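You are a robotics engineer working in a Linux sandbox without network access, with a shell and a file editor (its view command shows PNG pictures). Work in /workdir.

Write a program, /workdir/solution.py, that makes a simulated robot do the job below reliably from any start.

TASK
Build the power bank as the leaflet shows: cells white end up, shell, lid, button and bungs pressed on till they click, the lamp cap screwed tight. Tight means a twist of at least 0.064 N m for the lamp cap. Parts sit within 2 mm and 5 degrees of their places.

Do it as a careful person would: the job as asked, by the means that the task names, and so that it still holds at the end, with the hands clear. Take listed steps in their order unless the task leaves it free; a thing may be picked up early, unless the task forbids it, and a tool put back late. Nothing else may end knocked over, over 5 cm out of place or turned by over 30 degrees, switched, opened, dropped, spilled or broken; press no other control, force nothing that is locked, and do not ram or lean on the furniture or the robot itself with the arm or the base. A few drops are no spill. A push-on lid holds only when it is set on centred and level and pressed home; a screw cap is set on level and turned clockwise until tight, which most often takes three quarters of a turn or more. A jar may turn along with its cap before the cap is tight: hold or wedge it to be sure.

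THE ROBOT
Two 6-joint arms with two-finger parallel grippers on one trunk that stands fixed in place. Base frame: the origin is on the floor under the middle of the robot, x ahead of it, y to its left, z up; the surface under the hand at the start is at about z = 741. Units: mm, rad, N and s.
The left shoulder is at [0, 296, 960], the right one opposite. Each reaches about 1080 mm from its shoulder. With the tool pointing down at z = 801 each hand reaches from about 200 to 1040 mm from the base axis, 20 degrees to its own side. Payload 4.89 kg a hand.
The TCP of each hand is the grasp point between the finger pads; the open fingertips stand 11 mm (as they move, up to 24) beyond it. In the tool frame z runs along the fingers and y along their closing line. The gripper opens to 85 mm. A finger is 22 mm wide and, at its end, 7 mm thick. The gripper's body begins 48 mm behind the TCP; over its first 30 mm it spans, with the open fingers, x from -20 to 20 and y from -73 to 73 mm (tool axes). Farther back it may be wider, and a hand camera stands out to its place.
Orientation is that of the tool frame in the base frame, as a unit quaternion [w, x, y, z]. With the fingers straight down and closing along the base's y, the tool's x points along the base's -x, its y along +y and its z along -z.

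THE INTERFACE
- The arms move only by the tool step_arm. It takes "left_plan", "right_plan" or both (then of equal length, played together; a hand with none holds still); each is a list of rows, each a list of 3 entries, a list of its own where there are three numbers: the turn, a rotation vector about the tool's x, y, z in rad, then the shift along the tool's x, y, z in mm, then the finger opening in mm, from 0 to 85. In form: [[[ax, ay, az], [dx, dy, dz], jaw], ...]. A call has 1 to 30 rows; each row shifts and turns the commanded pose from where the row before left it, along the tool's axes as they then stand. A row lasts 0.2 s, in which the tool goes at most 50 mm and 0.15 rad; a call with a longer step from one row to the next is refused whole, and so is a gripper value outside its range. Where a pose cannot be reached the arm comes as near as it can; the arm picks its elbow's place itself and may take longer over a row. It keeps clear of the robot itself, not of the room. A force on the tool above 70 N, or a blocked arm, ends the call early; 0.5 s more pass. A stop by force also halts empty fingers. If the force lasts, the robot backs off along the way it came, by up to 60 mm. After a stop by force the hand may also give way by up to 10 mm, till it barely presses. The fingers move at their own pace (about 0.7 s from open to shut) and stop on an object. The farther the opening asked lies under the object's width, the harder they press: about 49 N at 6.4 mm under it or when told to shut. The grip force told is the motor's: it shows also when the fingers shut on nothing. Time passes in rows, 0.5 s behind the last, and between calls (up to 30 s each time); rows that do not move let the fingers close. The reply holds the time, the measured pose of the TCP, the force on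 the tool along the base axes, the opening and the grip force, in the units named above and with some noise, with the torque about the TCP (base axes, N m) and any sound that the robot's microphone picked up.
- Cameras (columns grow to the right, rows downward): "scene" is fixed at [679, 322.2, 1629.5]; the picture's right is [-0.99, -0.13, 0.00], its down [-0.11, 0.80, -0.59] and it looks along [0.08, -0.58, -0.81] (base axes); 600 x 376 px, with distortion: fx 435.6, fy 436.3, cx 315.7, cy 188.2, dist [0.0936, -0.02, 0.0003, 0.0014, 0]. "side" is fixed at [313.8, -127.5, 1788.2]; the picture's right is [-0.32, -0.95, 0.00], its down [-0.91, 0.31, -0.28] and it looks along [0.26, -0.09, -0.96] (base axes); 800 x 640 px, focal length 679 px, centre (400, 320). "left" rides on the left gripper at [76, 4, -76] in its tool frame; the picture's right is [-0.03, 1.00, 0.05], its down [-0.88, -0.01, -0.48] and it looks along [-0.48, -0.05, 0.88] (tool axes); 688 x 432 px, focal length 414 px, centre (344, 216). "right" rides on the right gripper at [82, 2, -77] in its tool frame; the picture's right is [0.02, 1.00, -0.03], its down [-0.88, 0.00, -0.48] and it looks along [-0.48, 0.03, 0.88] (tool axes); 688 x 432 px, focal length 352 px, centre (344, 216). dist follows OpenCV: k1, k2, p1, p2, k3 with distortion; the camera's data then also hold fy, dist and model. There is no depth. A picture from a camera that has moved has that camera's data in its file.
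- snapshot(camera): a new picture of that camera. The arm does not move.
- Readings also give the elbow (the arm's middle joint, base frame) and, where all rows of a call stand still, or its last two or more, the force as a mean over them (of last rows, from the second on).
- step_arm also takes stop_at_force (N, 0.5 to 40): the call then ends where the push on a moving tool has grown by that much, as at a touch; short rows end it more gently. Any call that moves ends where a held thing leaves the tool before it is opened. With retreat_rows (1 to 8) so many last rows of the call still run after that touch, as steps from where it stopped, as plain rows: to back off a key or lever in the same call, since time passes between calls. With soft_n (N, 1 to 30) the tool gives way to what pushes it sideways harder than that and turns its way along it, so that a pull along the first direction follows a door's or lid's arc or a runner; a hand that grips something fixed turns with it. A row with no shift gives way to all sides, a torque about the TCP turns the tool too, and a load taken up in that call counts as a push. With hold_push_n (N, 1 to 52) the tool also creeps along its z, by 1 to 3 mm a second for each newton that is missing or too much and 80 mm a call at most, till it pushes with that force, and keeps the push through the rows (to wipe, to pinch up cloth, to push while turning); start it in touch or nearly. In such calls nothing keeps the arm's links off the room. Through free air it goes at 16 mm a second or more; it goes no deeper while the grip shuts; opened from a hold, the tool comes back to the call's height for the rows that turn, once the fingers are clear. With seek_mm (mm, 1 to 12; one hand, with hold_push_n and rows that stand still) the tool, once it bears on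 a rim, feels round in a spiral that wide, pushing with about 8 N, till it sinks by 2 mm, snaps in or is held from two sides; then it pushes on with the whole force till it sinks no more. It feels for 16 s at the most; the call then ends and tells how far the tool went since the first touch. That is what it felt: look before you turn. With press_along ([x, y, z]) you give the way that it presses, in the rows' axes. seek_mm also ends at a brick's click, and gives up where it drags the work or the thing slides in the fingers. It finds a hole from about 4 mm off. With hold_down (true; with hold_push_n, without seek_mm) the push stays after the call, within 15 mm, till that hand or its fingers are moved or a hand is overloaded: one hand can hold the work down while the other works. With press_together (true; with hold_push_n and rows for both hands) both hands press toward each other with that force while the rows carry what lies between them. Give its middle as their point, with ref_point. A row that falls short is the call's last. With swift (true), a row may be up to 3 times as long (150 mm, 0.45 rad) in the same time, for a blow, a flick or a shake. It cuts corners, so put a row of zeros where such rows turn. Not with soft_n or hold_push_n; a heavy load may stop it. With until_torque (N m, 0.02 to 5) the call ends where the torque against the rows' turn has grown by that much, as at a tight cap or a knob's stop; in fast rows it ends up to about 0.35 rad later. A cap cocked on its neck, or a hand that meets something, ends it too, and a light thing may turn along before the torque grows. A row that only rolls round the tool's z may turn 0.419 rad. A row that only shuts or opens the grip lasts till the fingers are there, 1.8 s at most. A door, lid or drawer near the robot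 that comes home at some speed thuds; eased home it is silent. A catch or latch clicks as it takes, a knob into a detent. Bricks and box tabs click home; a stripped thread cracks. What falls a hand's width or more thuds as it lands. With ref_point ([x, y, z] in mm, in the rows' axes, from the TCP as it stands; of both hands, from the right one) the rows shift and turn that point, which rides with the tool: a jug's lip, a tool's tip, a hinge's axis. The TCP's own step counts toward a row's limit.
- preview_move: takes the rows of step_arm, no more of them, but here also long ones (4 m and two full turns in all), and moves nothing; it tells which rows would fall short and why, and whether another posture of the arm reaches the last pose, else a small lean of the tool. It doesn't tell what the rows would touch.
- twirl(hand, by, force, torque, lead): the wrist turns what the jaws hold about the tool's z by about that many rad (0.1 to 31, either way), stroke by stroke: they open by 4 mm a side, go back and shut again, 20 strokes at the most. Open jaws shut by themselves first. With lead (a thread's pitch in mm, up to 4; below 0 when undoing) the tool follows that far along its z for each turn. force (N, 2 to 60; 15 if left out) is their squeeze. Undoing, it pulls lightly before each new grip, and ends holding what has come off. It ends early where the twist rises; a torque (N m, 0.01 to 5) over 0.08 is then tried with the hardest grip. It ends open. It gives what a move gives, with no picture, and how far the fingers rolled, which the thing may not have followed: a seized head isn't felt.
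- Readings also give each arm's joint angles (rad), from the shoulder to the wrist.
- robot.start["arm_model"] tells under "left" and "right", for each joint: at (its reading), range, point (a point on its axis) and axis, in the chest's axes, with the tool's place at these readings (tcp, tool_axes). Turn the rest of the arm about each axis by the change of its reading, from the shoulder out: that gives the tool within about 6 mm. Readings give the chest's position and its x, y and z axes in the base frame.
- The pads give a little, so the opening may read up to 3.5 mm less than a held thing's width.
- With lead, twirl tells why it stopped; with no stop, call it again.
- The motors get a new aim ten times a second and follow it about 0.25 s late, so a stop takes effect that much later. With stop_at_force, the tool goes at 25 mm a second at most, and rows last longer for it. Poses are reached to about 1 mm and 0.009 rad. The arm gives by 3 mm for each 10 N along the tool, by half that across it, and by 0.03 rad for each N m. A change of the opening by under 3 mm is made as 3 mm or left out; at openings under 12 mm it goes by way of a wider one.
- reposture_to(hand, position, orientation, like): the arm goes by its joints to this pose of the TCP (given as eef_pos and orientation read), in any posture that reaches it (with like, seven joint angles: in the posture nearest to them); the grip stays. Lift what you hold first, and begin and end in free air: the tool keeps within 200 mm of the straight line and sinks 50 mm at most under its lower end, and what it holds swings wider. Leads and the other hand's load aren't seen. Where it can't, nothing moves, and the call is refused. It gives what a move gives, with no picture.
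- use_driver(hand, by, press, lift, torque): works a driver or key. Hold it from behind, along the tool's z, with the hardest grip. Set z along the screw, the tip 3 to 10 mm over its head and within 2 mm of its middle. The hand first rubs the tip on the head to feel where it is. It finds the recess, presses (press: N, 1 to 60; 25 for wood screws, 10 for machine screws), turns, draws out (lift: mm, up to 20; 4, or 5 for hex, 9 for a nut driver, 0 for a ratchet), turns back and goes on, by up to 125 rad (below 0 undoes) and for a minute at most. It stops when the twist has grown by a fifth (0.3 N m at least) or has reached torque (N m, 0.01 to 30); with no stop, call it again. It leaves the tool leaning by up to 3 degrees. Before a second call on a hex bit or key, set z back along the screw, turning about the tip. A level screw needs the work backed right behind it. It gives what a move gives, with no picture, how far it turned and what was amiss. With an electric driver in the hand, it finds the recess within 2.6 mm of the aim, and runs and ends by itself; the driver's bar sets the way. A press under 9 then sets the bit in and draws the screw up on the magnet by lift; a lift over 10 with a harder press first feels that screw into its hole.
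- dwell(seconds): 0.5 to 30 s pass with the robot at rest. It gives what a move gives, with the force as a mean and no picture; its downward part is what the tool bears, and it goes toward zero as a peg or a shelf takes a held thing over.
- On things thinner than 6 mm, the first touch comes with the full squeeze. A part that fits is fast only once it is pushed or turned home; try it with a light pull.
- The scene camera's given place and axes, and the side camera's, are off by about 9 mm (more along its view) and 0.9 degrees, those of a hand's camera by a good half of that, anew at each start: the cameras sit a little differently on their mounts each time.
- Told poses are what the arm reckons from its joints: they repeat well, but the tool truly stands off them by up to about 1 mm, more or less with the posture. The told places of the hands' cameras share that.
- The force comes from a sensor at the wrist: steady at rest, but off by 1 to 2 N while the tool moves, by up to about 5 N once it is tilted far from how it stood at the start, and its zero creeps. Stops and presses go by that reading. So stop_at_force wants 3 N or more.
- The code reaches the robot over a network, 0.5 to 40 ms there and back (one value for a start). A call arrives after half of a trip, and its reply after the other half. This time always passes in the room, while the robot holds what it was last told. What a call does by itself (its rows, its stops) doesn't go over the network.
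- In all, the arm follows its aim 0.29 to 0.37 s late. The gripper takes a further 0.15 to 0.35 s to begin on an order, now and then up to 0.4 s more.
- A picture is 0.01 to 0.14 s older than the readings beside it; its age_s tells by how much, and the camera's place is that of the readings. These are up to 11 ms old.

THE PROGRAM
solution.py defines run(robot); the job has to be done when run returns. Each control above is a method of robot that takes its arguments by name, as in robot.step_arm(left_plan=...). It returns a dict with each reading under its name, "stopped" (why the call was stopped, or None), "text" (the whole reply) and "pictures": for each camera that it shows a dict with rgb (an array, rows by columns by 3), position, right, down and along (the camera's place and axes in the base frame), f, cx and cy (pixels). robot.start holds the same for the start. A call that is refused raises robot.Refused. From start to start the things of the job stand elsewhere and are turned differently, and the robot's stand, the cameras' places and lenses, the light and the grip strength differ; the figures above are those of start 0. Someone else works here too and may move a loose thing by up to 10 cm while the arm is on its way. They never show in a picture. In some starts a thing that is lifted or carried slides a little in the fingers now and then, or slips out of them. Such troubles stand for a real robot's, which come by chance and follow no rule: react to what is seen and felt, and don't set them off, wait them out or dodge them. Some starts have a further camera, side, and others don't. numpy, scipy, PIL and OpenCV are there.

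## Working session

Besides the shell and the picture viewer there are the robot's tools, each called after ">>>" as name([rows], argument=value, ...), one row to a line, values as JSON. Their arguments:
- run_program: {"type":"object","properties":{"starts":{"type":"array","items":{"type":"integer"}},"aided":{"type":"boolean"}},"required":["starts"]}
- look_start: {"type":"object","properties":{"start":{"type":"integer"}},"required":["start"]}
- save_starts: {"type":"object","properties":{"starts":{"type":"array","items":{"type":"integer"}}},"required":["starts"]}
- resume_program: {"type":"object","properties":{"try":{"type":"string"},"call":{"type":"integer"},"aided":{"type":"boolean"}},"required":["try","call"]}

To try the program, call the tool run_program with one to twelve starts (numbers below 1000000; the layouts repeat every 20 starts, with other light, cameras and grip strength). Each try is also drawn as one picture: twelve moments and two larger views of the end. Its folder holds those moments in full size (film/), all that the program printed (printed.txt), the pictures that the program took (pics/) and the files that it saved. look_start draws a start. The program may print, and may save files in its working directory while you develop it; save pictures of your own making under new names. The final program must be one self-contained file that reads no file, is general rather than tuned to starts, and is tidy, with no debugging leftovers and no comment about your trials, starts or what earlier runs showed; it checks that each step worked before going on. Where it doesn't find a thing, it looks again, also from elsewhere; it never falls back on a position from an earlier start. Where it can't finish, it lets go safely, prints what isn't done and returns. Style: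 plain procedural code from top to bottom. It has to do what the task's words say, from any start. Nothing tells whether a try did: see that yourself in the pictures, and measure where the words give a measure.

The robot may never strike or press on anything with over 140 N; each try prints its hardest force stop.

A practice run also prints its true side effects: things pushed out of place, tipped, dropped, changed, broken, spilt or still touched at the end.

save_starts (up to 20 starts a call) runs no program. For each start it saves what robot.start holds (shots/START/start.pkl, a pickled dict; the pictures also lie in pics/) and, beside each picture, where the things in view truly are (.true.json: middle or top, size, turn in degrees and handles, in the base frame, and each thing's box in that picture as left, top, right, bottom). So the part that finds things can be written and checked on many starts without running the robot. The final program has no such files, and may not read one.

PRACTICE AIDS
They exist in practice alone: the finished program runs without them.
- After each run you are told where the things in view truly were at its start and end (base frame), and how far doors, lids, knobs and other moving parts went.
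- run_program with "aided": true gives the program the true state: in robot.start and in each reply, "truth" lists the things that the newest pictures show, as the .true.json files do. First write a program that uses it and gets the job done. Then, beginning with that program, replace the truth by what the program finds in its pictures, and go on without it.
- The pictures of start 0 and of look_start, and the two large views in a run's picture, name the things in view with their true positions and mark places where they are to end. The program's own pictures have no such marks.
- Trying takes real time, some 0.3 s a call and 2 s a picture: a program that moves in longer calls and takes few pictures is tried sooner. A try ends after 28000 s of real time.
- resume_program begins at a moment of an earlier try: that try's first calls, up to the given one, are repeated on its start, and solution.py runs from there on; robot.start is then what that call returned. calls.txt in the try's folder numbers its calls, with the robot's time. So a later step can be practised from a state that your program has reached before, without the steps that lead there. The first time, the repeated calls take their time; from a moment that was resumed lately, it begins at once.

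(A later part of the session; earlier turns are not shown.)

```bash
cd /workdir; ls; ls tries 2>/dev/null | tail -30; cat dev/final.py dev/build.sh dev/mkresume.py dev/hook.py dev/resume.py 2>/dev/null
```

```text
dev
pics
runs
shots
solution.py
start0
# builds ../solution.py without the dev lines, and lints it
import glob, re, ast
text = "".join(open(f).read() for f in sorted(glob.glob("/workdir/dev/src/*.py")))
lines = [l for l in text.split("\n") if not re.match(r"\s*(note|mark)\(", l) and "#DEV" not in l]
text = "\n".join(lines)
text = re.sub(r'noted\("[^"]*", (.*)\) (<|>)', r"\1 \2", text).rstrip() + "\n"
open("/workdir/solution.py", "w").write(text)
tree = ast.parse(text)
for i, l in enumerate(text.split("\n"), 1):
    if len(l) > 120: print("long", i, len(l))
    if l != l.rstrip(): print("trailing", i)
import builtins
top = set()
for n in tree.body:
    if isinstance(n, (ast.FunctionDef, ast.ClassDef)): top.add(n.name)
    elif isinstance(n, (ast.Import, ast.ImportFrom)): top |= {a.asname or a.name for a in n.names}
    elif isinstance(n, ast.Assign):
        for t in n.targets: top |= {m.id for m in ast.walk(t) if isinstance(m, ast.Name)}
used = {m.id for m in ast.walk(tree) if isinstance(m, ast.Name) and isinstance(m.ctx, ast.Load)}
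print("unused top:", top - used)
for f in tree.body:
    if isinstance(f, ast.FunctionDef):
        st = {m.id for m in ast.walk(f) if isinstance(m, ast.Name) and isinstance(m.ctx, ast.Store)} | {a.arg for a in ast.walk(f) if isinstance(a, ast.arg)}
        st |= {m.name for m in ast.walk(f) if isinstance(m, (ast.FunctionDef, ast.ExceptHandler)) and m is not f and m.name}
        ld = {m.id for m in ast.walk(f) if isinstance(m, ast.Name) and isinstance(m.ctx, ast.Load)}
        if st - ld - {"_"}: print("unused in", f.name, st - ld - {"_"})
        und = ld - st - top - set(dir(builtins))
        if und: print("UNDEFINED in", f.name, und)
        if st & top: print("shadows in", f.name, st & top)
print(len(text.split("\n")), "lines")
#!/bin/bash
# build.sh [extra files...] : solution.py = src/*.py + extras
cd /workdir/dev; cat src/*.py "$@" > ../solution.py; python3 -m py_compile ../solution.py && rm -rf ../__pycache__
import sys,glob
d=glob.glob(f'/workdir/runs/{int(sys.argv[1]):03d}_start'+(sys.argv[3] if len(sys.argv)>3 else '*'))[0]; n=int(sys.argv[2])
open('/workdir/dev/resume.py','w').write('\n_RESUME = (%d, %r)\n'%(n,open(f'{d}/s{n:04d}.pkl','rb').read()))


import pickle as _pickle, time as _time
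np.set_printoptions(precision=2, suppress=True, linewidth=160)
_C = {"call": 0, "truth": None}
class _Spy:
    def __init__(self, robot):
        self._robot, self.start, self.Refused = robot, robot.start, robot.Refused
    def __getattr__(self, name):
        def call(**k):
            r = getattr(self._robot, name)(**k)
            _C["call"] += 1
            _C["truth"] = r.get("truth")
            if name == "snapshot":
                _C["raw"] = r["pictures"][k["camera"]]["rgb"]
            else:
                with open("log.txt", "a") as f:
                    h = "left" if "left_plan" in k or k.get("hand") == "left" else "right"
                    extra = [l for l in r["text"].split("\n") if not l.startswith(("time_s", "left_", "right_", "chest")) and "joints allow" not in l]
                    print(_C["call"], name[:5], h[0], {a: b for a, b in k.items() if "plan" not in a} or "", r["time_s"], r[h + "_eef_pos"], "F", r[h + "_force"], "M", r[h + "_moment"], "o", r[h + "_opening"], r[h + "_grasp_force"], " | ".join(extra), file=f)
            return r
        return call
def _state():
    state = {k: v for k, v in STATE.items() if k not in ("robot", "reply")}
    state["reply"] = {k: v for k, v in STATE["reply"].items() if k not in ("pictures", "arm_model")}
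    for h in ("left", "right"):
        if state[h]["load"]:
            state[h] = {**state[h], "load": {k: v for k, v in state[h]["load"].items() if k != "view"}}
    return state
_snap = snap
def snap(hand):
    view = _snap(hand)
    raw = {k: view[k] for k in ("hand", "told", "f", "centre", "jaw")}
    raw["png"] = cv2.imencode(".png", _C["raw"])[1]
    import inspect as _i
    tag = "/".join(f.function for f in _i.stack(0)[1:4])
    _pickle.dump({"view": raw, "state": _state(), "truth": _C["truth"], "tag": tag}, open("v%04d.pkl" % _C["call"], "wb"))
    return view
def mark(name=""):
    _pickle.dump(_state(), open("s%04d.pkl" % _C["call"], "wb"))
def note(*a):
    with open("notes.txt", "a") as f:
        print(_C["call"], *[round(float(x), 2) if isinstance(x, (float, np.floating)) else x for x in a], file=f)
def noted(name, value):
    note(name, value); return value
def six(pose):
    return np.r_[pose[:3, 3], np.degrees(rotation_vector(pose))].round(1)
def patch_state():
    if "bench" in STATE: STATE.setdefault("next leaflet", (STATE["bench"] @ EASEL, (-1100, 0, -150), (-490, 330, 0)))
    for k, v in dict(knocks=0, snags=[], astray={}, surveys=1).items(): STATE.setdefault(k, v)
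    STATE["right"].setdefault("reckoning", np.eye(4))
    if STATE["left"].get("calibrated"): STATE["left"].setdefault("reckoning", np.eye(4))
    for h in OTHER: STATE[h].setdefault("shy", 0); STATE[h].setdefault("trail", [])
    for t in STATE["things"]: t.setdefault("askew", False); t.setdefault("fetched", False)
    for h in OTHER:
        if STATE[h].get("load"): STATE[h]["load"].setdefault("taken", STATE[h]["load"]["grip"])
    _f = [t for t in STATE.get("things", []) if t.get("fitted") and t["kind"] != "holder"]
    if not any("step" in t for t in _f):
        for t, st in zip(sorted(_f, key=lambda t: [s["kind"] for s in STEPS].index(t["kind"])), STEPS): t["step"] = st
def build():
    try:
        for _ in range(globals().get("_STEPS", 99)):
            if not steps_left() or not persist(fit_next): break
    except (Trouble, Stuck) as trouble:
        print(trouble)
    for hand in OTHER:
        retire(hand)
    print("left:", len(steps_left()))
_run = run
def run(robot):
    spy = _Spy(robot)
    if "_RESUME" in globals():
        _C["call"] = _RESUME[0]
        STATE.update(_pickle.loads(_RESUME[1]), robot=spy)
        if "right_eef_pos" in robot.start:
            STATE["reply"] = robot.start
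        patch_state()
        return globals().get("resumed", build)()
    return _run(spy)

_RESUME = (569, b'\x80\x04\x95\x86H\x00\x00\x00\x00\x00\x00}\x94(\x8c\x05table\x94\x8c\x16numpy._core.multiarray\x94\x8c\x06scalar\x94\x93\x94\x8c\x05numpy\x94\x8c\x05dtype\x94\x93\x94\x8c\x02f8\x94\x89\x88\x87\x94R\x94(K\x03\x8c\x01<\x94NNNJ\xff\xff\xff\xffJ\xff\xff\xff\xffK\x00t\x94bC\x08\xb41\xf2k\x97R\x87@\x94\x86\x94R\x94\x8c\x05scale\x94h\x04h\nC\x08|J\xfe\xec?\xee\xef?\x94\x86\x94R\x94\x8c\x06things\x94]\x94(}\x94(\x8c\x04kind\x94\x8c\x06holder\x94\x8c\x04pose\x94h\x02\x8c\x0c_reconstruct\x94\x93\x94h\x05\x8c\x07ndarray\x94\x93\x94K\x00\x85\x94C\x01b\x94\x87\x94R\x94(K\x01K\x04K\x04\x86\x94h\n\x89C\x80\xc1vK\x96,P\xb3\xbf\x04\x84F\x80\xa7\xe8\xef?\x00\x00\x00\x00\x00\x00\x00\x00q\xa0?\xa5\x1a\xbe\x83@\x05\x84F\x80\xa7\xe8\xef\xbf\xc0vK\x96,P\xb3\xbf\x00\x00\x00\x00\x00\x00\x00\x00?\xa5\x8f\x84\x80ym\xc0\x00\x00\x00\x00\x00\x00\x00\x00\x00\x00\x00\x00\x00\x00\x00\x00\x00\x00\x00\x00\x00\x00\xf0?\xd4\x13)r\xd1\xb4\x87@\x00\x00\x00\x00\x00\x00\x00\x00\x00\x00\x00\x00\x00\x00\x00\x00\x00\x00\x00\x00\x00\x00\x00\x00\x00\x00\x00\x00\x00\x00\xf0?\x94t\x94b\x8c\x06fitted\x94\x88u}\x94(h\x17\x8c\x04bung\x94h\x19h\x1bh\x1dK\x00\x85\x94h\x1f\x87\x94R\x94(K\x01K\x04K\x04\x86\x94h\n\x89C\x80A_\xa0k\xc7\x03\xa2?\x8c\xd4\xafx\xed\xfa\xef\xbf\x00\x00\x00\x00\x00\x00\x00\x00\xd1=\x81\x03\x8c\\z@\x8c\xd4\xafx\xed\xfa\xef?@_\xa0k\xc7\x03\xa2?\x00\x00\x00\x00\x00\x00\x00\x00cw\xb0f\x99\xe3\x82\xc0\x00\x00\x00\x00\x00\x00\x00\x00\x00\x00\x00\x00\x00\x00\x00\x00\xf7\xff\xff\xff\xff\xff\xef?\x1at"SBR\x87@\x00\x00\x00\x00\x00\x00\x00\x00\x00\x00\x00\x00\x00\x00\x00\x00\x00\x00\x00\x00\x00\x00\x00\x00\x00\x00\x00\x00\x00\x00\xf0?\x94t\x94b\x8c\x05share\x94h\x04h\nC\x08O\xec\xc4N\xec\xc4\xee?\x94\x86\x94R\x94h%\x89\x8c\x05askew\x94\x89\x8c\x07fetched\x94\x89u}\x94(h\x17h\'h\x19h\x1bh\x1dK\x00\x85\x94h\x1f\x87\x94R\x94(K\x01K\x04K\x04\x86\x94h\n\x89C\x80\xb3+\xaa\xd0\xc8\xa3\xde\xbf\xf6\xa3l%1\x18\xec\xbf\x00\x00\x00\x00\x00\x00\x00\x00\x0f\x03&\x03\x8ez\x80@\xf5\xa3l%1\x18\xec?\xb2+\xaa\xd0\xc8\xa3\xde\xbf\x00\x00\x00\x00\x00\x00\x00\x00\xe2\x10P\x0f\xea\xd1r\xc0\x00\x00\x00\x00\x00\x00\x00\x00\x00\x00\x00\x00\x00\x00\x00\x00\xf6\xff\xff\xff\xff\xff\xef?\x92\xec\xca\xad+U\x87@\x00\x00\x00\x00\x00\x00\x00\x00\x00\x00\x00\x00\x00\x00\x00\x00\x00\x00\x00\x00\x00\x00\x00\x00\x00\x00\x00\x0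0\x00\x00\xf0?\x94t\x94bh.h\x04h\nC\x08ZZZZZZ\xea?\x94\x86\x94R\x94h%\x89h2\x89h3\x89u}\x94(h\x17\x8c\x04cell\x94h\x19h\x1bh\x1dK\x00\x85\x94h\x1f\x87\x94R\x94(K\x01K\x04K\x04\x86\x94h\n\x89C\x80\xc3n\x1a\x1cEr\xef?X&\x00\xe1\xf5\xb4\xc7\xbf\x00\x00\x00\x00\x00\x00\x00\x00\xa5=\t\xe3\x98w\x83@X&\x00\xe1\xf5\xb4\xc7?\xc4n\x1a\x1cEr\xef?\x00\x00\x00\x00\x00\x00\x00\x00\xe3\xad\x13\xe1\xf6\x8af\xc0\x00\x00\x00\x00\x00\x00\x00\x00\x00\x00\x00\x00\x00\x00\x00\x00\x00\x00\x00\x00\x00\x00\xf0?\xd4\x13)r\xd1\xb4\x87@\x00\x00\x00\x00\x00\x00\x00\x00\x00\x00\x00\x00\x00\x00\x00\x00\x00\x00\x00\x00\x00\x00\x00\x00\x00\x00\x00\x00\x00\x00\xf0?\x94t\x94bh%\x88u}\x94(h\x17h?h\x19h\x1bh\x1dK\x00\x85\x94h\x1f\x87\x94R\x94(K\x01K\x04K\x04\x86\x94h\n\x89C\x80\x04\x84F\x80\xa7\xe8\xef?\xc5vK\x96,P\xb3?\x00\x00\x00\x00\x00\x00\x00\x00\x86\xeb{\x17\x8eF\x84@\xc4vK\x96,P\xb3\xbf\x05\x84F\x80\xa7\xe8\xef?\x00\x00\x00\x00\x00\x00\x00\x00$z\xce\xa0\x98\xc9f\xc0\x00\x00\x00\x00\x00\x00\x00\x00\x00\x00\x00\x00\x00\x00\x00\x00\x00\x00\x00\x00\x00\x00\xf0?\xd4\x13)r\xd1\xb4\x87@\x00\x00\x00\x00\x00\x00\x00\x00\x00\x00\x00\x00\x00\x00\x00\x00\x00\x00\x00\x00\x00\x00\x00\x00\x00\x00\x00\x00\x00\x00\xf0?\x94t\x94bh%\x88u}\x94(h\x17h?h\x19h\x1bh\x1dK\x00\x85\x94h\x1f\x87\x94R\x94(K\x01K\x04K\x04\x86\x94h\n\x89C\x80\xcavK\x96,P\xb3?\x04\x84F\x80\xa7\xe8\xef\xbf\x00\x00\x00\x00\x00\x00\x00\x00P\x1b\xcb\x9e\x8ah\x83@\x05\x84F\x80\xa7\xe8\xef?\xc9vK\x96,P\xb3?\x00\x00\x00\x00\x00\x00\x00\x00\xe4\xfb}\xbe\xf4\xa6i\xc0\x00\x00\x00\x00\x00\x00\x00\x00\x00\x00\x00\x00\x00\x00\x00\x00\x00\x00\x00\x00\x00\x00\xf0?\xd4\x13)r\xd1\xb4\x87@\x00\x00\x00\x00\x00\x00\x00\x00\x00\x00\x00\x00\x00\x00\x00\x00\x00\x00\x00\x00\x00\x00\x00\x00\x00\x00\x00\x00\x00\x00\xf0?\x94t\x94bh%\x88u}\x94(h\x17h?h\x19h\x1bh\x1dK\x00\x85\x94h\x1f\x87\x94R\x94(K\x01K\x04K\x04\x86\x94h\n\x89C\x80g\xde\xa1|\x1a\xdb\xe4?\xc4\xd4\xa0D\x1eE\xe8?\x00\x00\x00\x00\x00\x00\x00\x002\xc9=\xd3\x7f7\x84@\xc5\xd4\xa0D\x1eE\xe8\xbfh\xde\xa1|\x1a\xdb\xe4?\x00\x00\x00\x00\x00\x00\x00\x00%\xc88~\x96\xe5i\xc0\x00\x00\x00\x00\x00\x00\x00\x00\x00\x00\x00\x00\x00\x00\x00\x00\x00\x00\x00\x00\x00\x00\xf0?\xd4\x13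)r\xd1\xb4\x87@\x00\x00\x00\x00\x00\x00\x00\x00\x00\x00\x00\x00\x00\x00\x00\x00\x00\x00\x00\x00\x00\x00\x00\x00\x00\x00\x00\x00\x00\x00\xf0?\x94t\x94bh%\x88u}\x94(h\x17h?h\x19h\x1bh\x1dK\x00\x85\x94h\x1f\x87\x94R\x94(K\x01K\x04K\x04\x86\x94h\n\x89C\x80\xcavK\x96,P\xb3?\x04\x84F\x80\xa7\xe8\xef\xbf\x00\x00\x00\x00\x00\x00\x00\x00\xfc\xf8\x8cZ|Y\x83@\x05\x84F\x80\xa7\xe8\xef?\xc9vK\x96,P\xb3?\x00\x00\x00\x00\x00\x00\x00\x00\xe6I\xe8\x9b\xf2\xc2l\xc0\x00\x00\x00\x00\x00\x00\x00\x00\x00\x00\x00\x00\x00\x00\x00\x00\x00\x00\x00\x00\x00\x00\xf0?\xd4\x13)r\xd1\xb4\x87@\x00\x00\x00\x00\x00\x00\x00\x00\x00\x00\x00\x00\x00\x00\x00\x00\x00\x00\x00\x00\x00\x00\x00\x00\x00\x00\x00\x00\x00\x00\xf0?\x94t\x94bh%\x88u}\x94(h\x17h?h\x19h\x1bh\x1dK\x00\x85\x94h\x1f\x87\x94R\x94(K\x01K\x04K\x04\x86\x94h\n\x89C\x80g\xde\xa1|\x1a\xdb\xe4?\xc4\xd4\xa0D\x1eE\xe8?\x00\x00\x00\x00\x00\x00\x00\x00\xdd\xa6\xff\x8eq(\x84@\xc5\xd4\xa0D\x1eE\xe8\xbfh\xde\xa1|\x1a\xdb\xe4?\x00\x00\x00\x00\x00\x00\x00\x00\'\x16\xa3[\x94\x01m\xc0\x00\x00\x00\x00\x00\x00\x00\x00\x00\x00\x00\x00\x00\x00\x00\x00\x00\x00\x00\x00\x00\x00\xf0?\xd4\x13)r\xd1\xb4\x87@\x00\x00\x00\x00\x00\x00\x00\x00\x00\x00\x00\x00\x00\x00\x00\x00\x00\x00\x00\x00\x00\x00\x00\x00\x00\x00\x00\x00\x00\x00\xf0?\x94t\x94bh%\x88u}\x94(h\x17h?h\x19h\x1bh\x1dK\x00\x85\x94h\x1f\x87\x94R\x94(K\x01K\x04K\x04\x86\x94h\n\x89C\x80\xcavK\x96,P\xb3?\x04\x84F\x80\xa7\xe8\xef\xbf\x00\x00\x00\x00\x00\x00\x00\x00\xa7\xd6N\x16nJ\x83@\x05\x84F\x80\xa7\xe8\xef?\xc9vK\x96,P\xb3?\x00\x00\x00\x00\x00\x00\x00\x00\xe8\x97Ry\xf0\xdeo\xc0\x00\x00\x00\x00\x00\x00\x00\x00\x00\x00\x00\x00\x00\x00\x00\x00\x00\x00\x00\x00\x00\x00\xf0?\xd4\x13)r\xd1\xb4\x87@\x00\x00\x00\x00\x00\x00\x00\x00\x00\x00\x00\x00\x00\x00\x00\x00\x00\x00\x00\x00\x00\x00\x00\x00\x00\x00\x00\x00\x00\x00\xf0?\x94t\x94bh%\x88u}\x94(h\x17h?h\x19h\x1bh\x1dK\x00\x85\x94h\x1f\x87\x94R\x94(K\x01K\x04K\x04\x86\x94h\n\x89C\x80g\xde\xa1|\x1a\xdb\xe4?\xc4\xd4\xa0D\x1eE\xe8?\x00\x00\x00\x00\x00\x00\x00\x00\x89\x84\xc1Jc\x19\x84@\xc5\xd4\xa0D\x1eE\xe8\xbfh\xde\xa1|\x1a\xdb\xe4?\x00\x00\x00\x00\x00\x00\x00\x00\x14\xb2\x86\x1c\xc9\x0ep\xc0\x00\x00\x00\x00\x00\x00\x00\x00\x00\x00\x00\x00\x00\x00\x00\x00\x00\x00\x00\x00\x00\x00\xf0?\xd4\x13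)r\xd1\xb4\x87@\x00\x00\x00\x00\x00\x00\x00\x00\x00\x00\x00\x00\x00\x00\x00\x00\x00\x00\x00\x00\x00\x00\x00\x00\x00\x00\x00\x00\x00\x00\xf0?\x94t\x94bh%\x88u}\x94(h\x17\x8c\x07divider\x94h\x19h\x1bh\x1dK\x00\x85\x94h\x1f\x87\x94R\x94(K\x01K\x04K\x04\x86\x94h\n\x89C\x80\xcavK\x96,P\xb3?\x04\x84F\x80\xa7\xe8\xef\xbf\x00\x00\x00\x00\x00\x00\x00\x00\x94$\n)8\xa7\x83@\x05\x84F\x80\xa7\xe8\xef?\xc9vK\x96,P\xb3?\x00\x00\x00\x00\x00\x00\x00\x00\x82\xa7oe\xb4\x19q\xc0\x00\x00\x00\x00\x00\x00\x00\x00\x00\x00\x00\x00\x00\x00\x00\x00\x00\x00\x00\x00\x00\x00\xf0?\xd4\x13)r\xd1\xb4\x87@\x00\x00\x00\x00\x00\x00\x00\x00\x00\x00\x00\x00\x00\x00\x00\x00\x00\x00\x00\x00\x00\x00\x00\x00\x00\x00\x00\x00\x00\x00\xf0?\x94t\x94bh%\x88u}\x94(h\x17\x8c\x05board\x94h\x19h\x1bh\x1dK\x00\x85\x94h\x1f\x87\x94R\x94(K\x01K\x04K\x04\x86\x94h\n\x89C\x80\xcavK\x96,P\xb3?\x04\x84F\x80\xa7\xe8\xef\xbf\x00\x00\x00\x00\x00\x00\x00\x00b\xf7\x9f\x16a\x9c\x83@\x05\x84F\x80\xa7\xe8\xef?\xc9vK\x96,P\xb3?\x00\x00\x00\x00\x00\x00\x00\x000]\xd3\xfcB8r\xc0\x00\x00\x00\x00\x00\x00\x00\x00\x00\x00\x00\x00\x00\x00\x00\x00\x00\x00\x00\x00\x00\x00\xf0?\xd4\x13)r\xd1\xb4\x87@\x00\x00\x00\x00\x00\x00\x00\x00\x00\x00\x00\x00\x00\x00\x00\x00\x00\x00\x00\x00\x00\x00\x00\x00\x00\x00\x00\x00\x00\x00\xf0?\x94t\x94bh%\x88u}\x94(h\x17\x8c\x06spacer\x94h\x19h\x1bh\x1dK\x00\x85\x94h\x1f\x87\x94R\x94(K\x01K\x04K\x04\x86\x94h\n\x89C\x80\xcavK\x96,P\xb3?\x04\x84F\x80\xa7\xe8\xef\xbf\x00\x00\x00\x00\x00\x00\x00\x00\x17a\xe5\x16~\xc8\x83@\x05\x84F\x80\xa7\xe8\xef?\xc9vK\x96,P\xb3?\x00\x00\x00\x00\x00\x00\x00\x00\x06\x89\x10\x8dDTk\xc0\x00\x00\x00\x00\x00\x00\x00\x00\x00\x00\x00\x00\x00\x00\x00\x00\x00\x00\x00\x00\x00\x00\xf0?y;\x1a\x81\xd4{\x89@\x00\x00\x00\x00\x00\x00\x00\x00\x00\x00\x00\x00\x00\x00\x00\x00\x00\x00\x00\x00\x00\x00\x00\x00\x00\x00\x00\x00\x00\x00\xf0?\x94t\x94bh%\x88u}\x94(h\x17\x8c\x05plate\x94h\x19h\x1bh\x1dK\x00\x85\x94h\x1f\x87\x94R\x94(K\x01K\x04K\x04\x86\x94h\n\x89C\x80\xcavK\x96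,P\xb3?\x04\x84F\x80\xa7\xe8\xef\xbf\x00\x00\x00\x00\x00\x00\x00\x00\x17a\xe5\x16~\xc8\x83@\x05\x84F\x80\xa7\xe8\xef?\xc9vK\x96,P\xb3?\x00\x00\x00\x00\x00\x00\x00\x00\x06\x89\x10\x8dDTk\xc0\x00\x00\x00\x00\x00\x00\x00\x00\x00\x00\x00\x00\x00\x00\x00\x00\x< truncated 30050 characters >0\x00\x00O@\xa5\xe1\xcdua#t@\x84\xbb\xa6\xe3\xa6\x0fu\xc0\x8euq\x1b-\x00\x97@\x00\x00\x00\x00\x00\x00H@,\x0c)W\x99\xa3r@J\x05\xd9\xfd\x80\xc0p\xc0\x8euq\x1b-\x00\x97@\x00\x00\x00\x00\x00\x00H@;\xee\xeb\xad\xd88q@*\xd5\x84\xc7\x9a[i\xc0\x8euq\x1b-\x00\x97@\x00\x00\x00\x00\x00\x00H@\x00\x00\x00\x00\x00 w@\x00\x00\x00\x00\x00@e\xc0\x8euq\x1b-<\x97@\x00\x00\x00\x00\x00\x00H@\x00\x00\x00\x00\x00 w@\x00\x00\x00\x00\x00@e\xc0\x8euq\x1b-L\x96@\x00\x00\x00\x00\x00\x00H@\x00\x00\x00\x00\x00 w@\x00\x00\x00\x00\x00@e\xc0\x8euq\x1b-p\x95@\x00\x00\x00\x00\x00\x00H@\x00\x00\x00\x00\x00 w@\x00\x00\x00\x00\x00@e\xc0\x00\x00\x00\x00\x00\x98\x94@\x00\x00\x00\x00\x00\x00D@\x00\x00\x00\x00\x00 w@\x00\x00\x00\x00\x00@e\xc0\x00\x00\x00\x00\x00\x18\x95@\x00\x00\x00\x00\x00\x00E@$l\xf6\x87Zmq@.5ny\xa6\xcbf\xc0\x00\x00\x00\x00\x00\xb4\x94@\x00\x00\x00\x00\x00\x00A@n\x03\xe4\xaf\xfb\xb7s@\x02]U\xb2\x87,f\xc0\x00\x00\x00\x00\x00\xf0\x94@\x00\x00\x00\x00\x00\x000@\xd4\x8c\x19\xef\xd2\xf9w@-\x07[kd\xd2j\xc0\x06\x81n\xe0\x1d\x1a\x93@\x00\x00\x00\x00\x00\x00\x0c@\xd4\x8c\x19\xef\xd2\xf9w@-\x07[kd\xd2j\xc0\x06\x81n\xe0\x1dD\x93@\x00\x00\x00\x00\x00\x00\x0c@\xd4\x8c\x19\xef\xd2\xf9w@-\x07[kd\xd2j\xc0\x06\x81n\xe0\x1dp\x93@\x00\x00\x00\x00\x00\x00\x0c@K\x8d[\x9e\xe9\x82w@\xdc\x93\tx\xa5\xf2j\xc0\x06\x81n\xe0\x1d\x1a\x93@\x00\x00\x00\x00\x00\x00\x0c@K\x8d[\x9e\xe9\x82w@\xdc\x93\tx\xa5\xf2j\xc0\x06\x81n\xe0\x1dD\x93@\x00\x00\x00\x00\x00\x00\x0c@K\x8d[\x9e\xe9\x82w@\xdc\x93\tx\xa5\xf2j\xc0\x06\x81n\xe0\x1dp\x93@\x00\x00\x00\x00\x00\x00\x0c@\xc3\x8d\x9dM\x00\x0cw@\x8b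 \xb8\x84\xe6\x12k\xc0\x06\x81n\xe0\x1d\x1a\x93@\x00\x00\x00\x00\x00\x00\x0c@\xc3\x8d\x9dM\x00\x0cw@\x8b \xb8\x84\xe6\x12k\xc0\x06\x81n\xe0\x1dD\x93@\x00\x00\x00\x00\x00\x00\x0c@\xc3\x8d\x9dM\x00\x0cw@\x8b \xb8\x84\xe6\x12k\xc0\x06\x81n\xe0\x1dp\x93@\x00\x00\x00\x00\x00\x00\x0c@\xa76sCp\x8aw@\x06-\xff\\\xa1ak\xc0\x06\x81n\xe0\x1dd\x93@\x00\x00\x00\x00\x00\x00 @\xe2\xba\x02\x9d0\x95w@f,\xa7\xc8-\x00l\xc0\x06\x81n\xe0\x1d\xb4\x93@\x00\x00\x00\x00\x00\x00*@\x94\xf2N\x0eZ\x90w@\x14\x93\x9b\xfe\xd4\xb8k\xc0\x00\x00\x00\x00\x000\x94@\x00\x00\x00\x00\x00\x005@\xf3\x8e\xe1]KVw@@c\x10\x86\xab`h\xc0\x06\x81n\xe0\x1d\xf4\x93@\x00\x00\x00\x00\x00\x003@=rb\xb2\xff3w@\xea\xbe\x8f\xf62\xda^\xc0\x06\x81n\xe0\x1d\x1a\x93@\x00\x00\x00\x00\x00\x00\x0c@=rb\xb2\xff3w@\xea\xbe\x8f\xf62\xda^\xc0\x06\x81n\xe0\x1dD\x93@\x00\x00\x00\x00\x00\x00\x0c@=rb\xb2\xff3w@\xea\xbe\x8f\xf62\xda^\xc0\x06\x81n\xe0\x1dp\x93@\x00\x00\x00\x00\x00\x00\x0c@\xb5r\xa4a\x16\xbdv@H\xd8\xec\x0f\xb5\x1a_\xc0\x06\x81n\xe0\x1d\x1a\x93@\x00\x00\x00\x00\x00\x00\x0c@\xb5r\xa4a\x16\xbdv@H\xd8\xec\x0f\xb5\x1a_\xc0\x06\x81n\xe0\x1dD\x93@\x00\x00\x00\x00\x00\x00\x0c@\xb5r\xa4a\x16\xbdv@H\xd8\xec\x0f\xb5\x1a_\xc0\x06\x81n\xe0\x1dp\x93@\x00\x00\x00\x00\x00\x00\x0c@,s\xe6\x10-Fv@\xa6\xf1I)7[_\xc0\x06\x81n\xe0\x1d\x1a\x93@\x00\x00\x00\x00\x00\x00\x0c@,s\xe6\x10-Fv@\xa6\xf1I)7[_\xc0\x06\x81n\xe0\x1dD\x93@\x00\x00\x00\x00\x00\x00\x0c@,s\xe6\x10-Fv@\xa6\xf1I)7[_\xc0\x06\x81n\xe0\x1dp\x93@\x00\x00\x00\x00\x00\x00\x0c@Y\xc9\x8c\xbc\x8f\xb5v@\xf4\xa5\x01F\xbd<^\xc0\x06\x81n\xe0\x1dd\x93@\x00\x00\x00\x00\x00\x00 @\x1eE\xfdb\xcf\xaav@4\xa7\xb1n\xa4\xff\\\xc0\x06\x81n\xe0\x1d\xb4\x93@\x00\x00\x00\x00\x00\x00*@l\r\xb1\xf1\xa5\xafv@\xd8\xd9\xc8\x02V\x8e]\xc0\x00\x00\x00\x00\x000\x94@\x00\x00\x00\x00\x00\x005@\rq\x1e\xa2\xb4\xe9v@\xc0\x9c\xefyT\x1fb\xc0\x06\x81n\xe0\x1d\xf4\x93@\x00\x00\x00\x00\x00\x003@\x94t\x94bjO\x01\x00\x00h\x1bh\x1dK\x00\x85\x94h\x1f\x87\x94R\x94(K\x01K\x03\x85\x94h\n\x89C\x18\x04^dV\xa8mR@`\xbc\xa2\x9e\xb5\'S@s\x8f\x8c\x1e?\x8bR@\x94t\x94bjV\x01\x00\x00h\x1bh\x1dK\x00\x85\x94h\x1f\x87\x94R\x94(K\x01K\x04K\x04\x86\x94h\n\x89C\x80\x00\x00\x00\x00\x00\x00\xf0?\x00\x00\x00\x00\x00\x00\x00\x00\x00\x00\x00\x00\x00\x00\x00\x00\x00\x00\x00\x00\x00\x00\x00\x00\x00\x00\x00\x00\x00\x00\x00\x00\x00\x00\x00\x00\x00\x00\xf0?\x00\x00\x00\x00\x00\x00\x00\x00\x00\x00\x00\x00\x00\x00\x00\x00\x00\x00\x00\x00\x00\x00\x00\x00\x00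\x00\x00\x00\x00\x00\x00\x00\x00\x00\x00\x00\x00\x00\xf0?\x00\x00\x00\x00\x00\x00\x00\x00\x00\x00\x00\x00\x00\x00\x00\x00\x00\x00\x00\x00\x00\x00\x00\x00\x00\x00\x00\x00\x00\x00\x00\x00\x00\x00\x00\x00\x00\x00\xf0?\x94t\x94bu\x8c\x05bench\x94h\x1bh\x1dK\x00\x85\x94h\x1f\x87\x94R\x94(K\x01K\x04K\x04\x86\x94h\n\x89C\x80\xc3vK\x96,P\xb3\xbf\x05\x84F\x80\xa7\xe8\xef?\x00\x00\x00\x00\x00\x00\x00\x00q\xa0?\xa5\x1a\xbe\x83@\x05\x84F\x80\xa7\xe8\xef\xbf\xc3vK\x96,P\xb3\xbf\x00\x00\x00\x00\x00\x00\x00\x00?\xa5\x8f\x84\x80ym\xc0\x00\x00\x00\x00\x00\x00\x00\x00\x00\x00\x00\x00\x00\x00\x00\x00\x00\x00\x00\x00\x00\x00\xf0?\xb41\xf2k\x97R\x87@\x00\x00\x00\x00\x00\x00\x00\x00\x00\x00\x00\x00\x00\x00\x00\x00\x00\x00\x00\x00\x00\x00\x00\x00\x00\x00\x00\x00\x00\x00\xf0?\x94t\x94b\x8c\x07leaflet\x94h\x1bh\x1dK\x00\x85\x94h\x1f\x87\x94R\x94(K\x01K\x04K\x04\x86\x94h\n\x89C\x80\xe0\x94\xec\xbc\x7f \xb3\xbf\xde\x99h\x12+/\xde?\xc6\x1c\x87\x8d\xb4\x1d\xec\xbf6V}o6#\x8a@Y\xb6\x7f]\x1a\xe9\xef\xbf\xa6\x0e\xb0r\x9e\x16\xa2\xbf\x1d-d\xfc\x83\xda\xb0?\x1f\x9e\xb7\xe6\x9f\xfeq\xc0+B\xeb\xea\xa9\xe2\xe1>\xc4\xf1\xac\xce\xe11\xec?\xbaT\x94=\xd1D\xde?\xb31\xf2k\x97R\x87@\x00\x00\x00\x00\x00\x00\x00\x00\x00\x00\x00\x00\x00\x00\x00\x00\x00\x00\x00\x00\x00\x00\x00\x00\x00\x00\x00\x00\x00\x00\xf0?\x94t\x94bh\x04h\nC\x08\xb9\x1e\x85\xebQ\xf8i\xc0\x94\x86\x94R\x94J\xfd\xff\xff\xffJj\xff\xff\xff\x87\x94h\x04h\nC\x08\xb9\x1e\x85\xebQ\xf8i@\x94\x86\x94R\x94h\x04h\nC\x08\x00\x00\x00\x00\x00`r@\x94\x86\x94R\x94K\x01\x87\x94\x87\x94\x8c\x05reply\x94}\x94(\x8c\x07stopped\x94N\x8c\x04text\x94X\x08\x03\x00\x00time_s: 925.9\nleft_eef_pos: [369.5, 450.4, 1230.1]\nleft_orientation: [-0.001, -0.362, 0.932, -0.001]\nleft_force: [0.4, -0.1, -0.6]\nleft_moment: [-0.01, 0.07, 0.02]\nleft_opening: 85.1\nleft_grasp_force: 0.1\nleft_joint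 angles: [-0.545, -0.459, 0.0, 1.688, 1.227, 1.567, 0.195]\nleft_elbow: [-97.1, 316.0, 1340.9]\nright_eef_pos: [450.8, -134.5, 906.2]\nright_orientation: [-0.123, -0.219, 0.968, -0.029]\nright_force: [-1.5, -1.2, 0.4]\nright_moment: [0.17, -0.27, -0.03]\nright_opening: 39.6\nright_grasp_force: 0.0\nright_joint angles: [0.361, 0.232, 0.0, 1.899, 1.88, 1.593, -0.082]\nright_elbow: [149.0, -379.0, 1374.0]\nright joints allow a turn about the tool\'s z of: [3.142, -2.967]\nchest position: [-0.0, -0.1, 959.9]\nchest axes: [[1.0, 0.0, 0.0], [0.0, 1.0, 0.0], [0.0, 0.0, 1.0]]\x94\x8c\x06time_s\x94G@\x8c\xef33333\x8c\x0cleft_eef_pos\x94]\x94(G@w\x18\x00\x00\x00\x00\x00G@|&fffffG@\x938fffffe\x8c\x10left_orientation\x94]\x94(G\xbfPbM\xd2\xf1\xa9\xfcG\xbf\xd7+\x02\x0cI\xba^G?\xed\xd2\xf1\xa9\xfb\xe7mG\xbfPbM\xd2\xf1\xa9\xfce\x8c\nleft_force\x94]\x94(G?\xd9\x99\x99\x99\x99\x99\x9aG\xbf\xb9\x99\x99\x99\x99\x99\x9aG\xbf\xe3333333e\x8c\x0bleft_moment\x94]\x94(G\xbf\x84z\xe1G\xae\x14{G?\xb1\xeb\x85\x1e\xb8Q\xecG?\x94z\xe1G\xae\x14{e\x8c\x0cleft_opening\x94G@UFfffff\x8c\x10left_grasp_force\x94G?\xb9\x99\x99\x99\x99\x99\x9a\x8c\x11left_joint angles\x94]\x94(G\xbf\xe1p\xa3\xd7\n=qG\xbf\xdd`A\x897K\xc7G\x00\x00\x00\x00\x00\x00\x00\x00G?\xfb\x02\x0cI\xba^5G?\xf3\xa1\xca\xc0\x83\x12oG?\xf9\x12n\x97\x8dO\xdfG?\xc8\xf5\xc2\x8f\\(\xf6e\x8c\nleft_elbow\x94]\x94(G\xc0XFfffffG@s\xc0\x00\x00\x00\x00\x00G@\x94\xf3\x99\x99\x99\x99\x9ae\x8c\rright_eef_pos\x94]\x94(G@|,\xcc\xcc\xcc\xcc\xcdG\xc0`\xd0\x00\x00\x00\x00\x00G@\x8cQ\x99\x99\x99\x99\x9ae\x8c\x11right_orientation\x94]\x94(G\xbf\xbf|\xed\x91hr\xb0G\xbf\xcc\x081&\xe9x\xd5G?\xee\xf9\xdb"\xd0\xe5`G\xbf\x9d\xb2-\x0eV\x04\x19e\x8c\x0bright_force\x94]\x94(G\xbf\xf8\x00\x00\x00\x00\x00\x00G\xbf\xf3333333G?\xd9\x99\x99\x99\x99\x99\x9ae\x8c\x0cright_moment\x94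]\x94(G?\xc5\xc2\x8f\\(\xf5\xc3G\xbf\xd1G\xae\x14z\xe1HG\xbf\x9e\xb8Q\xeb\x85\x1e\xb8e\x8c\rright_opening\x94G@C\xcc\xcc\xcc\xcc\xcc\xcd\x8c\x11right_grasp_force\x94G\x00\x00\x00\x00\x00\x00\x00\x00\x8c\x12right_joint angles\x94]\x94(G?\xd7\x1a\x9f\xbev\xc8\xb4G?\xcd\xb2-\x0eV\x04\x19G\x00\x00\x00\x00\x00\x00\x00\x00G?\xfebM\xd2\xf1\xa9\xfcG?\xfe\x14z\xe1G\xae\x14G?\xf9|\xed\x91hr\xb0G\xbf\xb4\xfd\xf3\xb6E\xa1\xcbe\x8c\x0bright_elbow\x94]\x94(G@b\xa0\x00\x00\x00\x00\x00G\xc0w\xb0\x00\x00\x00\x00\x00G@\x95x\x00\x00\x00\x00\x00e\x8c/right joints allow a turn about the tool\'s z of\x94]\x94(G@\t"\xd0\xe5`A\x89G\xc0\x07\xbcj~\xf9\xdb#e\x8c\x0echest position\x94]\x94(G\x80\x00\x00\x00\x00\x00\x00\x00G\xbf\xb9\x99\x99\x99\x99\x99\x9aG@\x8d\xff33333e\x8c\nchest axes\x94]\x94(]\x94(G?\xf0\x00\x00\x00\x00\x00\x00G\x00\x00\x00\x00\x00\x00\x00\x00G\x00\x00\x00\x00\x00\x00\x00\x00e]\x94(G\x00\x00\x00\x00\x00\x00\x00\x00G?\xf0\x00\x00\x00\x00\x00\x00G\x00\x00\x00\x00\x00\x00\x00\x00e]\x94(G\x00\x00\x00\x00\x00\x00\x00\x00G\x00\x00\x00\x00\x00\x00\x00\x00G?\xf0\x00\x00\x00\x00\x00\x00ee\x8c\x05truth\x94]\x94(}\x94(\x8c\x04name\x94\x8c\x0bpurple cell\x94\x8c\x06centre\x94]\x94(G@\x848\x00\x00\x00\x00\x00G\xc0j\x00\x00\x00\x00\x00\x00G@\x88\xb8\x00\x00\x00\x00\x00e\x8c\x04size\x94]\x94(G@2\x00\x00\x00\x00\x00\x00G@2\x00\x00\x00\x00\x00\x00G@P@\x00\x00\x00\x00\x00e\x8c\x03yaw\x94G\xc0Y\x00\x00\x00\x00\x00\x00\x8c\x04tilt\x94K\x00\x8c\nfoot_top_z\x94]\x94(G@\x87\xb0\x00\x00\x00\x00\x00G@\x89\xb8\x00\x00\x00\x00\x00eu}\x94(je\x02\x00\x00\x8c\x0bpurple cell\x94jg\x02\x00\x00]\x94(G@\x83p\x00\x00\x00\x00\x00G\xc0i\xc0\x00\x00\x00\x00\x00G@\x88\xb8\x00\x00\x00\x00\x00eji\x02\x00\x00]\x94(G@2\x00\x00\x00\x00\x00\x00G@2\x00\x00\x00\x00\x00\x00G@P@\x00\x00\x00\x00\x00ejk\x02\x00\x00G@=\x00\x00\x00\x00\x00\x00jl\x02\x00\x00K\x00jm\x02\x00\x00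]\x94(G@\x87\xb0\x00\x00\x00\x00\x00G@\x89\xb8\x00\x00\x00\x00\x00eu}\x94(je\x02\x00\x00\x8c\x0bpurple cell\x94jg\x02\x00\x00]\x94(G@\x840\x00\x00\x00\x00\x00G\xc0m \x00\x00\x00\x00\x00G@\x88\xb8\x00\x00\x00\x00\x00eji\x02\x00\x00]\x94(G@2\x00\x00\x00\x00\x00\x00G@2\x00\x00\x00\x00\x00\x00G@P@\x00\x00\x00\x00\x00ejk\x02\x00\x00G\xc0P\x00\x00\x00\x00\x00\x00jl\x02\x00\x00K\x00jm\x02\x00\x00]\x94(G@\x87\xb0\x00\x00\x00\x00\x00G@\x89\xb8\x00\x00\x00\x00\x00eu}\x94(je\x02\x00\x00\x8c\x0bpurple cell\x94jg\x02\x00\x00]\x94(G@\x83P\x00\x00\x00\x00\x00G\xc0o\xe0\x00\x00\x00\x00\x00G@\x88\xb8\x00\x00\x00\x00\x00eji\x02\x00\x00]\x94(G@2\x00\x00\x00\x00\x00\x00G@2\x00\x00\x00\x00\x00\x00G@P@\x00\x00\x00\x00\x00ejk\x02\x00\x00G\xc0d@\x00\x00\x00\x00\x00jl\x02\x00\x00K\x00jm\x02\x00\x00]\x94(G@\x87\xb0\x00\x00\x00\x00\x00G@\x89\xb8\x00\x00\x00\x00\x00eu}\x94(je\x02\x00\x00\x8c\x0bpurple cell\x94jg\x02\x00\x00]\x94(G@\x83`\x00\x00\x00\x00\x00G\xc0l\xe0\x00\x00\x00\x00\x00G@\x88\xb8\x00\x00\x00\x00\x00eji\x02\x00\x00]\x94(G@2\x00\x00\x00\x00\x00\x00G@2\x00\x00\x00\x00\x00\x00G@P@\x00\x00\x00\x00\x00ejk\x02\x00\x00G@a\xc0\x00\x00\x00\x00\x00jl\x02\x00\x00K\x00jm\x02\x00\x00]\x94(G@\x87\xb0\x00\x00\x00\x00\x00G@\x89\xb8\x00\x00\x00\x00\x00eu}\x94(je\x02\x00\x00\x8c\x0bpurple cell\x94jg\x02\x00\x00]\x94(G@\x84\x18\x00\x00\x00\x00\x00G\xc0p \x00\x00\x00\x00\x00G@\x88\xb8\x00\x00\x00\x00\x00eji\x02\x00\x00]\x94(G@2\x00\x00\x00\x00\x00\x00G@2\x00\x00\x00\x00\x00\x00G@P@\x00\x00\x00\x00\x00ejk\x02\x00\x00G\xc0c\xc0\x00\x00\x00\x00\x00jl\x02\x00\x00K\x00jm\x02\x00\x00]\x94(G@\x87\xb0\x00\x00\x00\x00\x00G@\x89\xb8\x00\x00\x00\x00\x00eu}\x94(je\x02\x00\x00\x8c\x0bpurple cell\x94jg\x02\x00\x00]\x94(G@\x84P\x00\x00\x00\x00\x00G\xc0f\xe0\x00\x00\x00\x00\x00G@\x88\xb8\x00\x00\x00\x00\x00eji\x02\x00\x00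]\x94(G@2\x00\x00\x00\x00\x00\x00G@2\x00\x00\x00\x00\x00\x00G@P@\x00\x00\x00\x00\x00ejk\x02\x00\x00G@^\xc0\x00\x00\x00\x00\x00jl\x02\x00\x00K\x00jm\x02\x00\x00]\x94(G@\x87\xb0\x00\x00\x00\x00\x00G@\x89\xb8\x00\x00\x00\x00\x00eu}\x94(je\x02\x00\x00\x8c\x0bpurple cell\x94jg\x02\x00\x00]\x94(G@\x83\x80\x00\x00\x00\x00\x00G\xc0f\xa0\x00\x00\x00\x00\x00G@\x88\xb8\x00\x00\x00\x00\x00eji\x02\x00\x00]\x94(G@2\x00\x00\x00\x00\x00\x00G@2\x00\x00\x00\x00\x00\x00G@P@\x00\x00\x00\x00\x00ejk\x02\x00\x00G\xc04\x00\x00\x00\x00\x00\x00jl\x02\x00\x00K\x00jm\x02\x00\x00]\x94(G@\x87\xb0\x00\x00\x00\x00\x00G@\x89\xb8\x00\x00\x00\x00\x00eu}\x94(je\x02\x00\x00\x8c\rfibre divider\x94jg\x02\x00\x00]\x94(G@\x83\xa8\x00\x00\x00\x00\x00G\xc0q \x00\x00\x00\x00\x00G@\x88\xa8\x00\x00\x00\x00\x00eji\x02\x00\x00]\x94(G@\x00\x00\x00\x00\x00\x00\x00G@E\x00\x00\x00\x00\x00\x00G@O\x00\x00\x00\x00\x00\x00ejk\x02\x00\x00G@U\x80\x00\x00\x00\x00\x00jl\x02\x00\x00K\x01jm\x02\x00\x00]\x94(G@\x87\xb0\x00\x00\x00\x00\x00G@\x89\xa0\x00\x00\x00\x00\x00eu}\x94(je\x02\x00\x00\x8c\x0echarging board\x94jg\x02\x00\x00]\x94(G@\x83\xa0\x00\x00\x00\x00\x00G\xc0r@\x00\x00\x00\x00\x00G@\x88\xd8\x00\x00\x00\x00\x00eji\x02\x00\x00]\x94(G@ \x00\x00\x00\x00\x00\x00G@E\x00\x00\x00\x00\x00\x00G@R@\x00\x00\x00\x00\x00ejk\x02\x00\x00G@U@\x00\x00\x00\x00\x00jl\x02\x00\x00K\x01jm\x02\x00\x00]\x94(G@\x87\xb0\x00\x00\x00\x00\x00G@\x89\xf8\x00\x00\x00\x00\x00eu}\x94(je\x02\x00\x00\x8c\x0bcell spacer\x94jg\x02\x00\x00]\x94(G@\x83\xd0\x00\x00\x00\x00\x00G\xc0k\x80\x00\x00\x00\x00\x00G@\x89\xb8\x00\x00\x00\x00\x00eji\x02\x00\x00]\x94(G@X\xc0\x00\x00\x00\x00\x00G@H\x80\x00\x00\x00\x00\x00G@0\x00\x00\x00\x00\x00\x00ejk\x02\x00\x00G\xc0W\xc0\x00\x00\x00\x00\x00jl\x02\x00\x00K\x00jm\x02\x00\x00]\x94(G@\x89x\x00\x00\x00\x00\x00G@\x89\xf8\x00\x00\x00\x00\x00eu}\x94(je\x02\x00\x00\x8c\rcontact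 plate\x94jg\x02\x00\x00]\x94(G@\x83\xd0\x00\x00\x00\x00\x00G\xc0k`\x00\x00\x00\x00\x00G@\x89\xf0\x00\x00\x00\x00\x00eji\x02\x00\x00]\x94(G@W\x00\x00\x00\x00\x00\x00G@D\x00\x00\x00\x00\x00\x00G@$\x00\x00\x00\x00\x00\x00ejk\x02\x00\x00G\xc0W\xc0\x00\x00\x00\x00\x00jl\x02\x00\x00K\x00jm\x02\x00\x00]\x94(G@\x89\xc8\x00\x00\x00\x00\x00G@\x8a\x18\x00\x00\x00\x00\x00eu}\x94(je\x02\x00\x00\x8c\ncase shell\x94jg\x02\x00\x00]\x94(G@\x83\xc0\x00\x00\x00\x00\x00G\xc0m\xa0\x00\x00\x00\x00\x00G@\x88\xf0\x00\x00\x00\x00\x00eji\x02\x00\x00]\x94(G@a\x80\x00\x00\x00\x00\x00G@K\x80\x00\x00\x00\x00\x00G@T\x00\x00\x00\x00\x00\x00ejk\x02\x00\x00G@U\x80\x00\x00\x00\x00\x00jl\x02\x00\x00K\x00jm\x02\x00\x00]\x94(G@\x87\xb8\x00\x00\x00\x00\x00G@\x8a0\x00\x00\x00\x00\x00eu}\x94(je\x02\x00\x00\x8c\x08case lid\x94jg\x02\x00\x00]\x94(G@\x83\xc0\x00\x00\x00\x00\x00G\xc0m\xa0\x00\x00\x00\x00\x00G@\x8aH\x00\x00\x00\x00\x00eji\x02\x00\x00]\x94(G@a\x80\x00\x00\x00\x00\x00G@K\x80\x00\x00\x00\x00\x00G@1\x00\x00\x00\x00\x00\x00ejk\x02\x00\x00G\xc0W\x80\x00\x00\x00\x00\x00jl\x02\x00\x00K\x00jm\x02\x00\x00]\x94(G@\x8a\x00\x00\x00\x00\x00\x00G@\x8a\x88\x00\x00\x00\x00\x00eu}\x94(je\x02\x00\x00\x8c\x08lamp cap\x94jg\x02\x00\x00]\x94(G@{`\x00\x00\x00\x00\x00G\xc0a\xc0\x00\x00\x00\x00\x00G@\x87\x90\x00\x00\x00\x00\x00eji\x02\x00\x00]\x94(G@<\x00\x00\x00\x00\x00\x00G@<\x00\x00\x00\x00\x00\x00G@.\x00\x00\x00\x00\x00\x00ejk\x02\x00\x00G@T@\x00\x00\x00\x00\x00jl\x02\x00\x00K\x00jm\x02\x00\x00]\x94(G@\x87X\x00\x00\x00\x00\x00G@\x87\xd0\x00\x00\x00\x00\x00eu}\x94(je\x02\x00\x00\x8c\nbutton cap\x94jg\x02\x00\x00]\x94(G@\x83\xc0\x00\x00\x00\x00\x00G\xc0n@\x00\x00\x00\x00\x00G@\x8a\x88\x00\x00\x00\x00\x00eji\x02\x00\x00]\x94(G@.\x00\x00\x00\x00\x00\x00G@.\x00\x00\x00\x00\x00\x00G@$\x00\x00\x00\x00\x00\x00ejk\x02\x00\x00G@_\xc0\x00\x00\x00\x00\x00jl\x02\x00\x00K\x00jm\x02\x00\x00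]\x94(G@\x8a`\x00\x00\x00\x00\x00G@\x8a\xb0\x00\x00\x00\x00\x00eueuu.')
```

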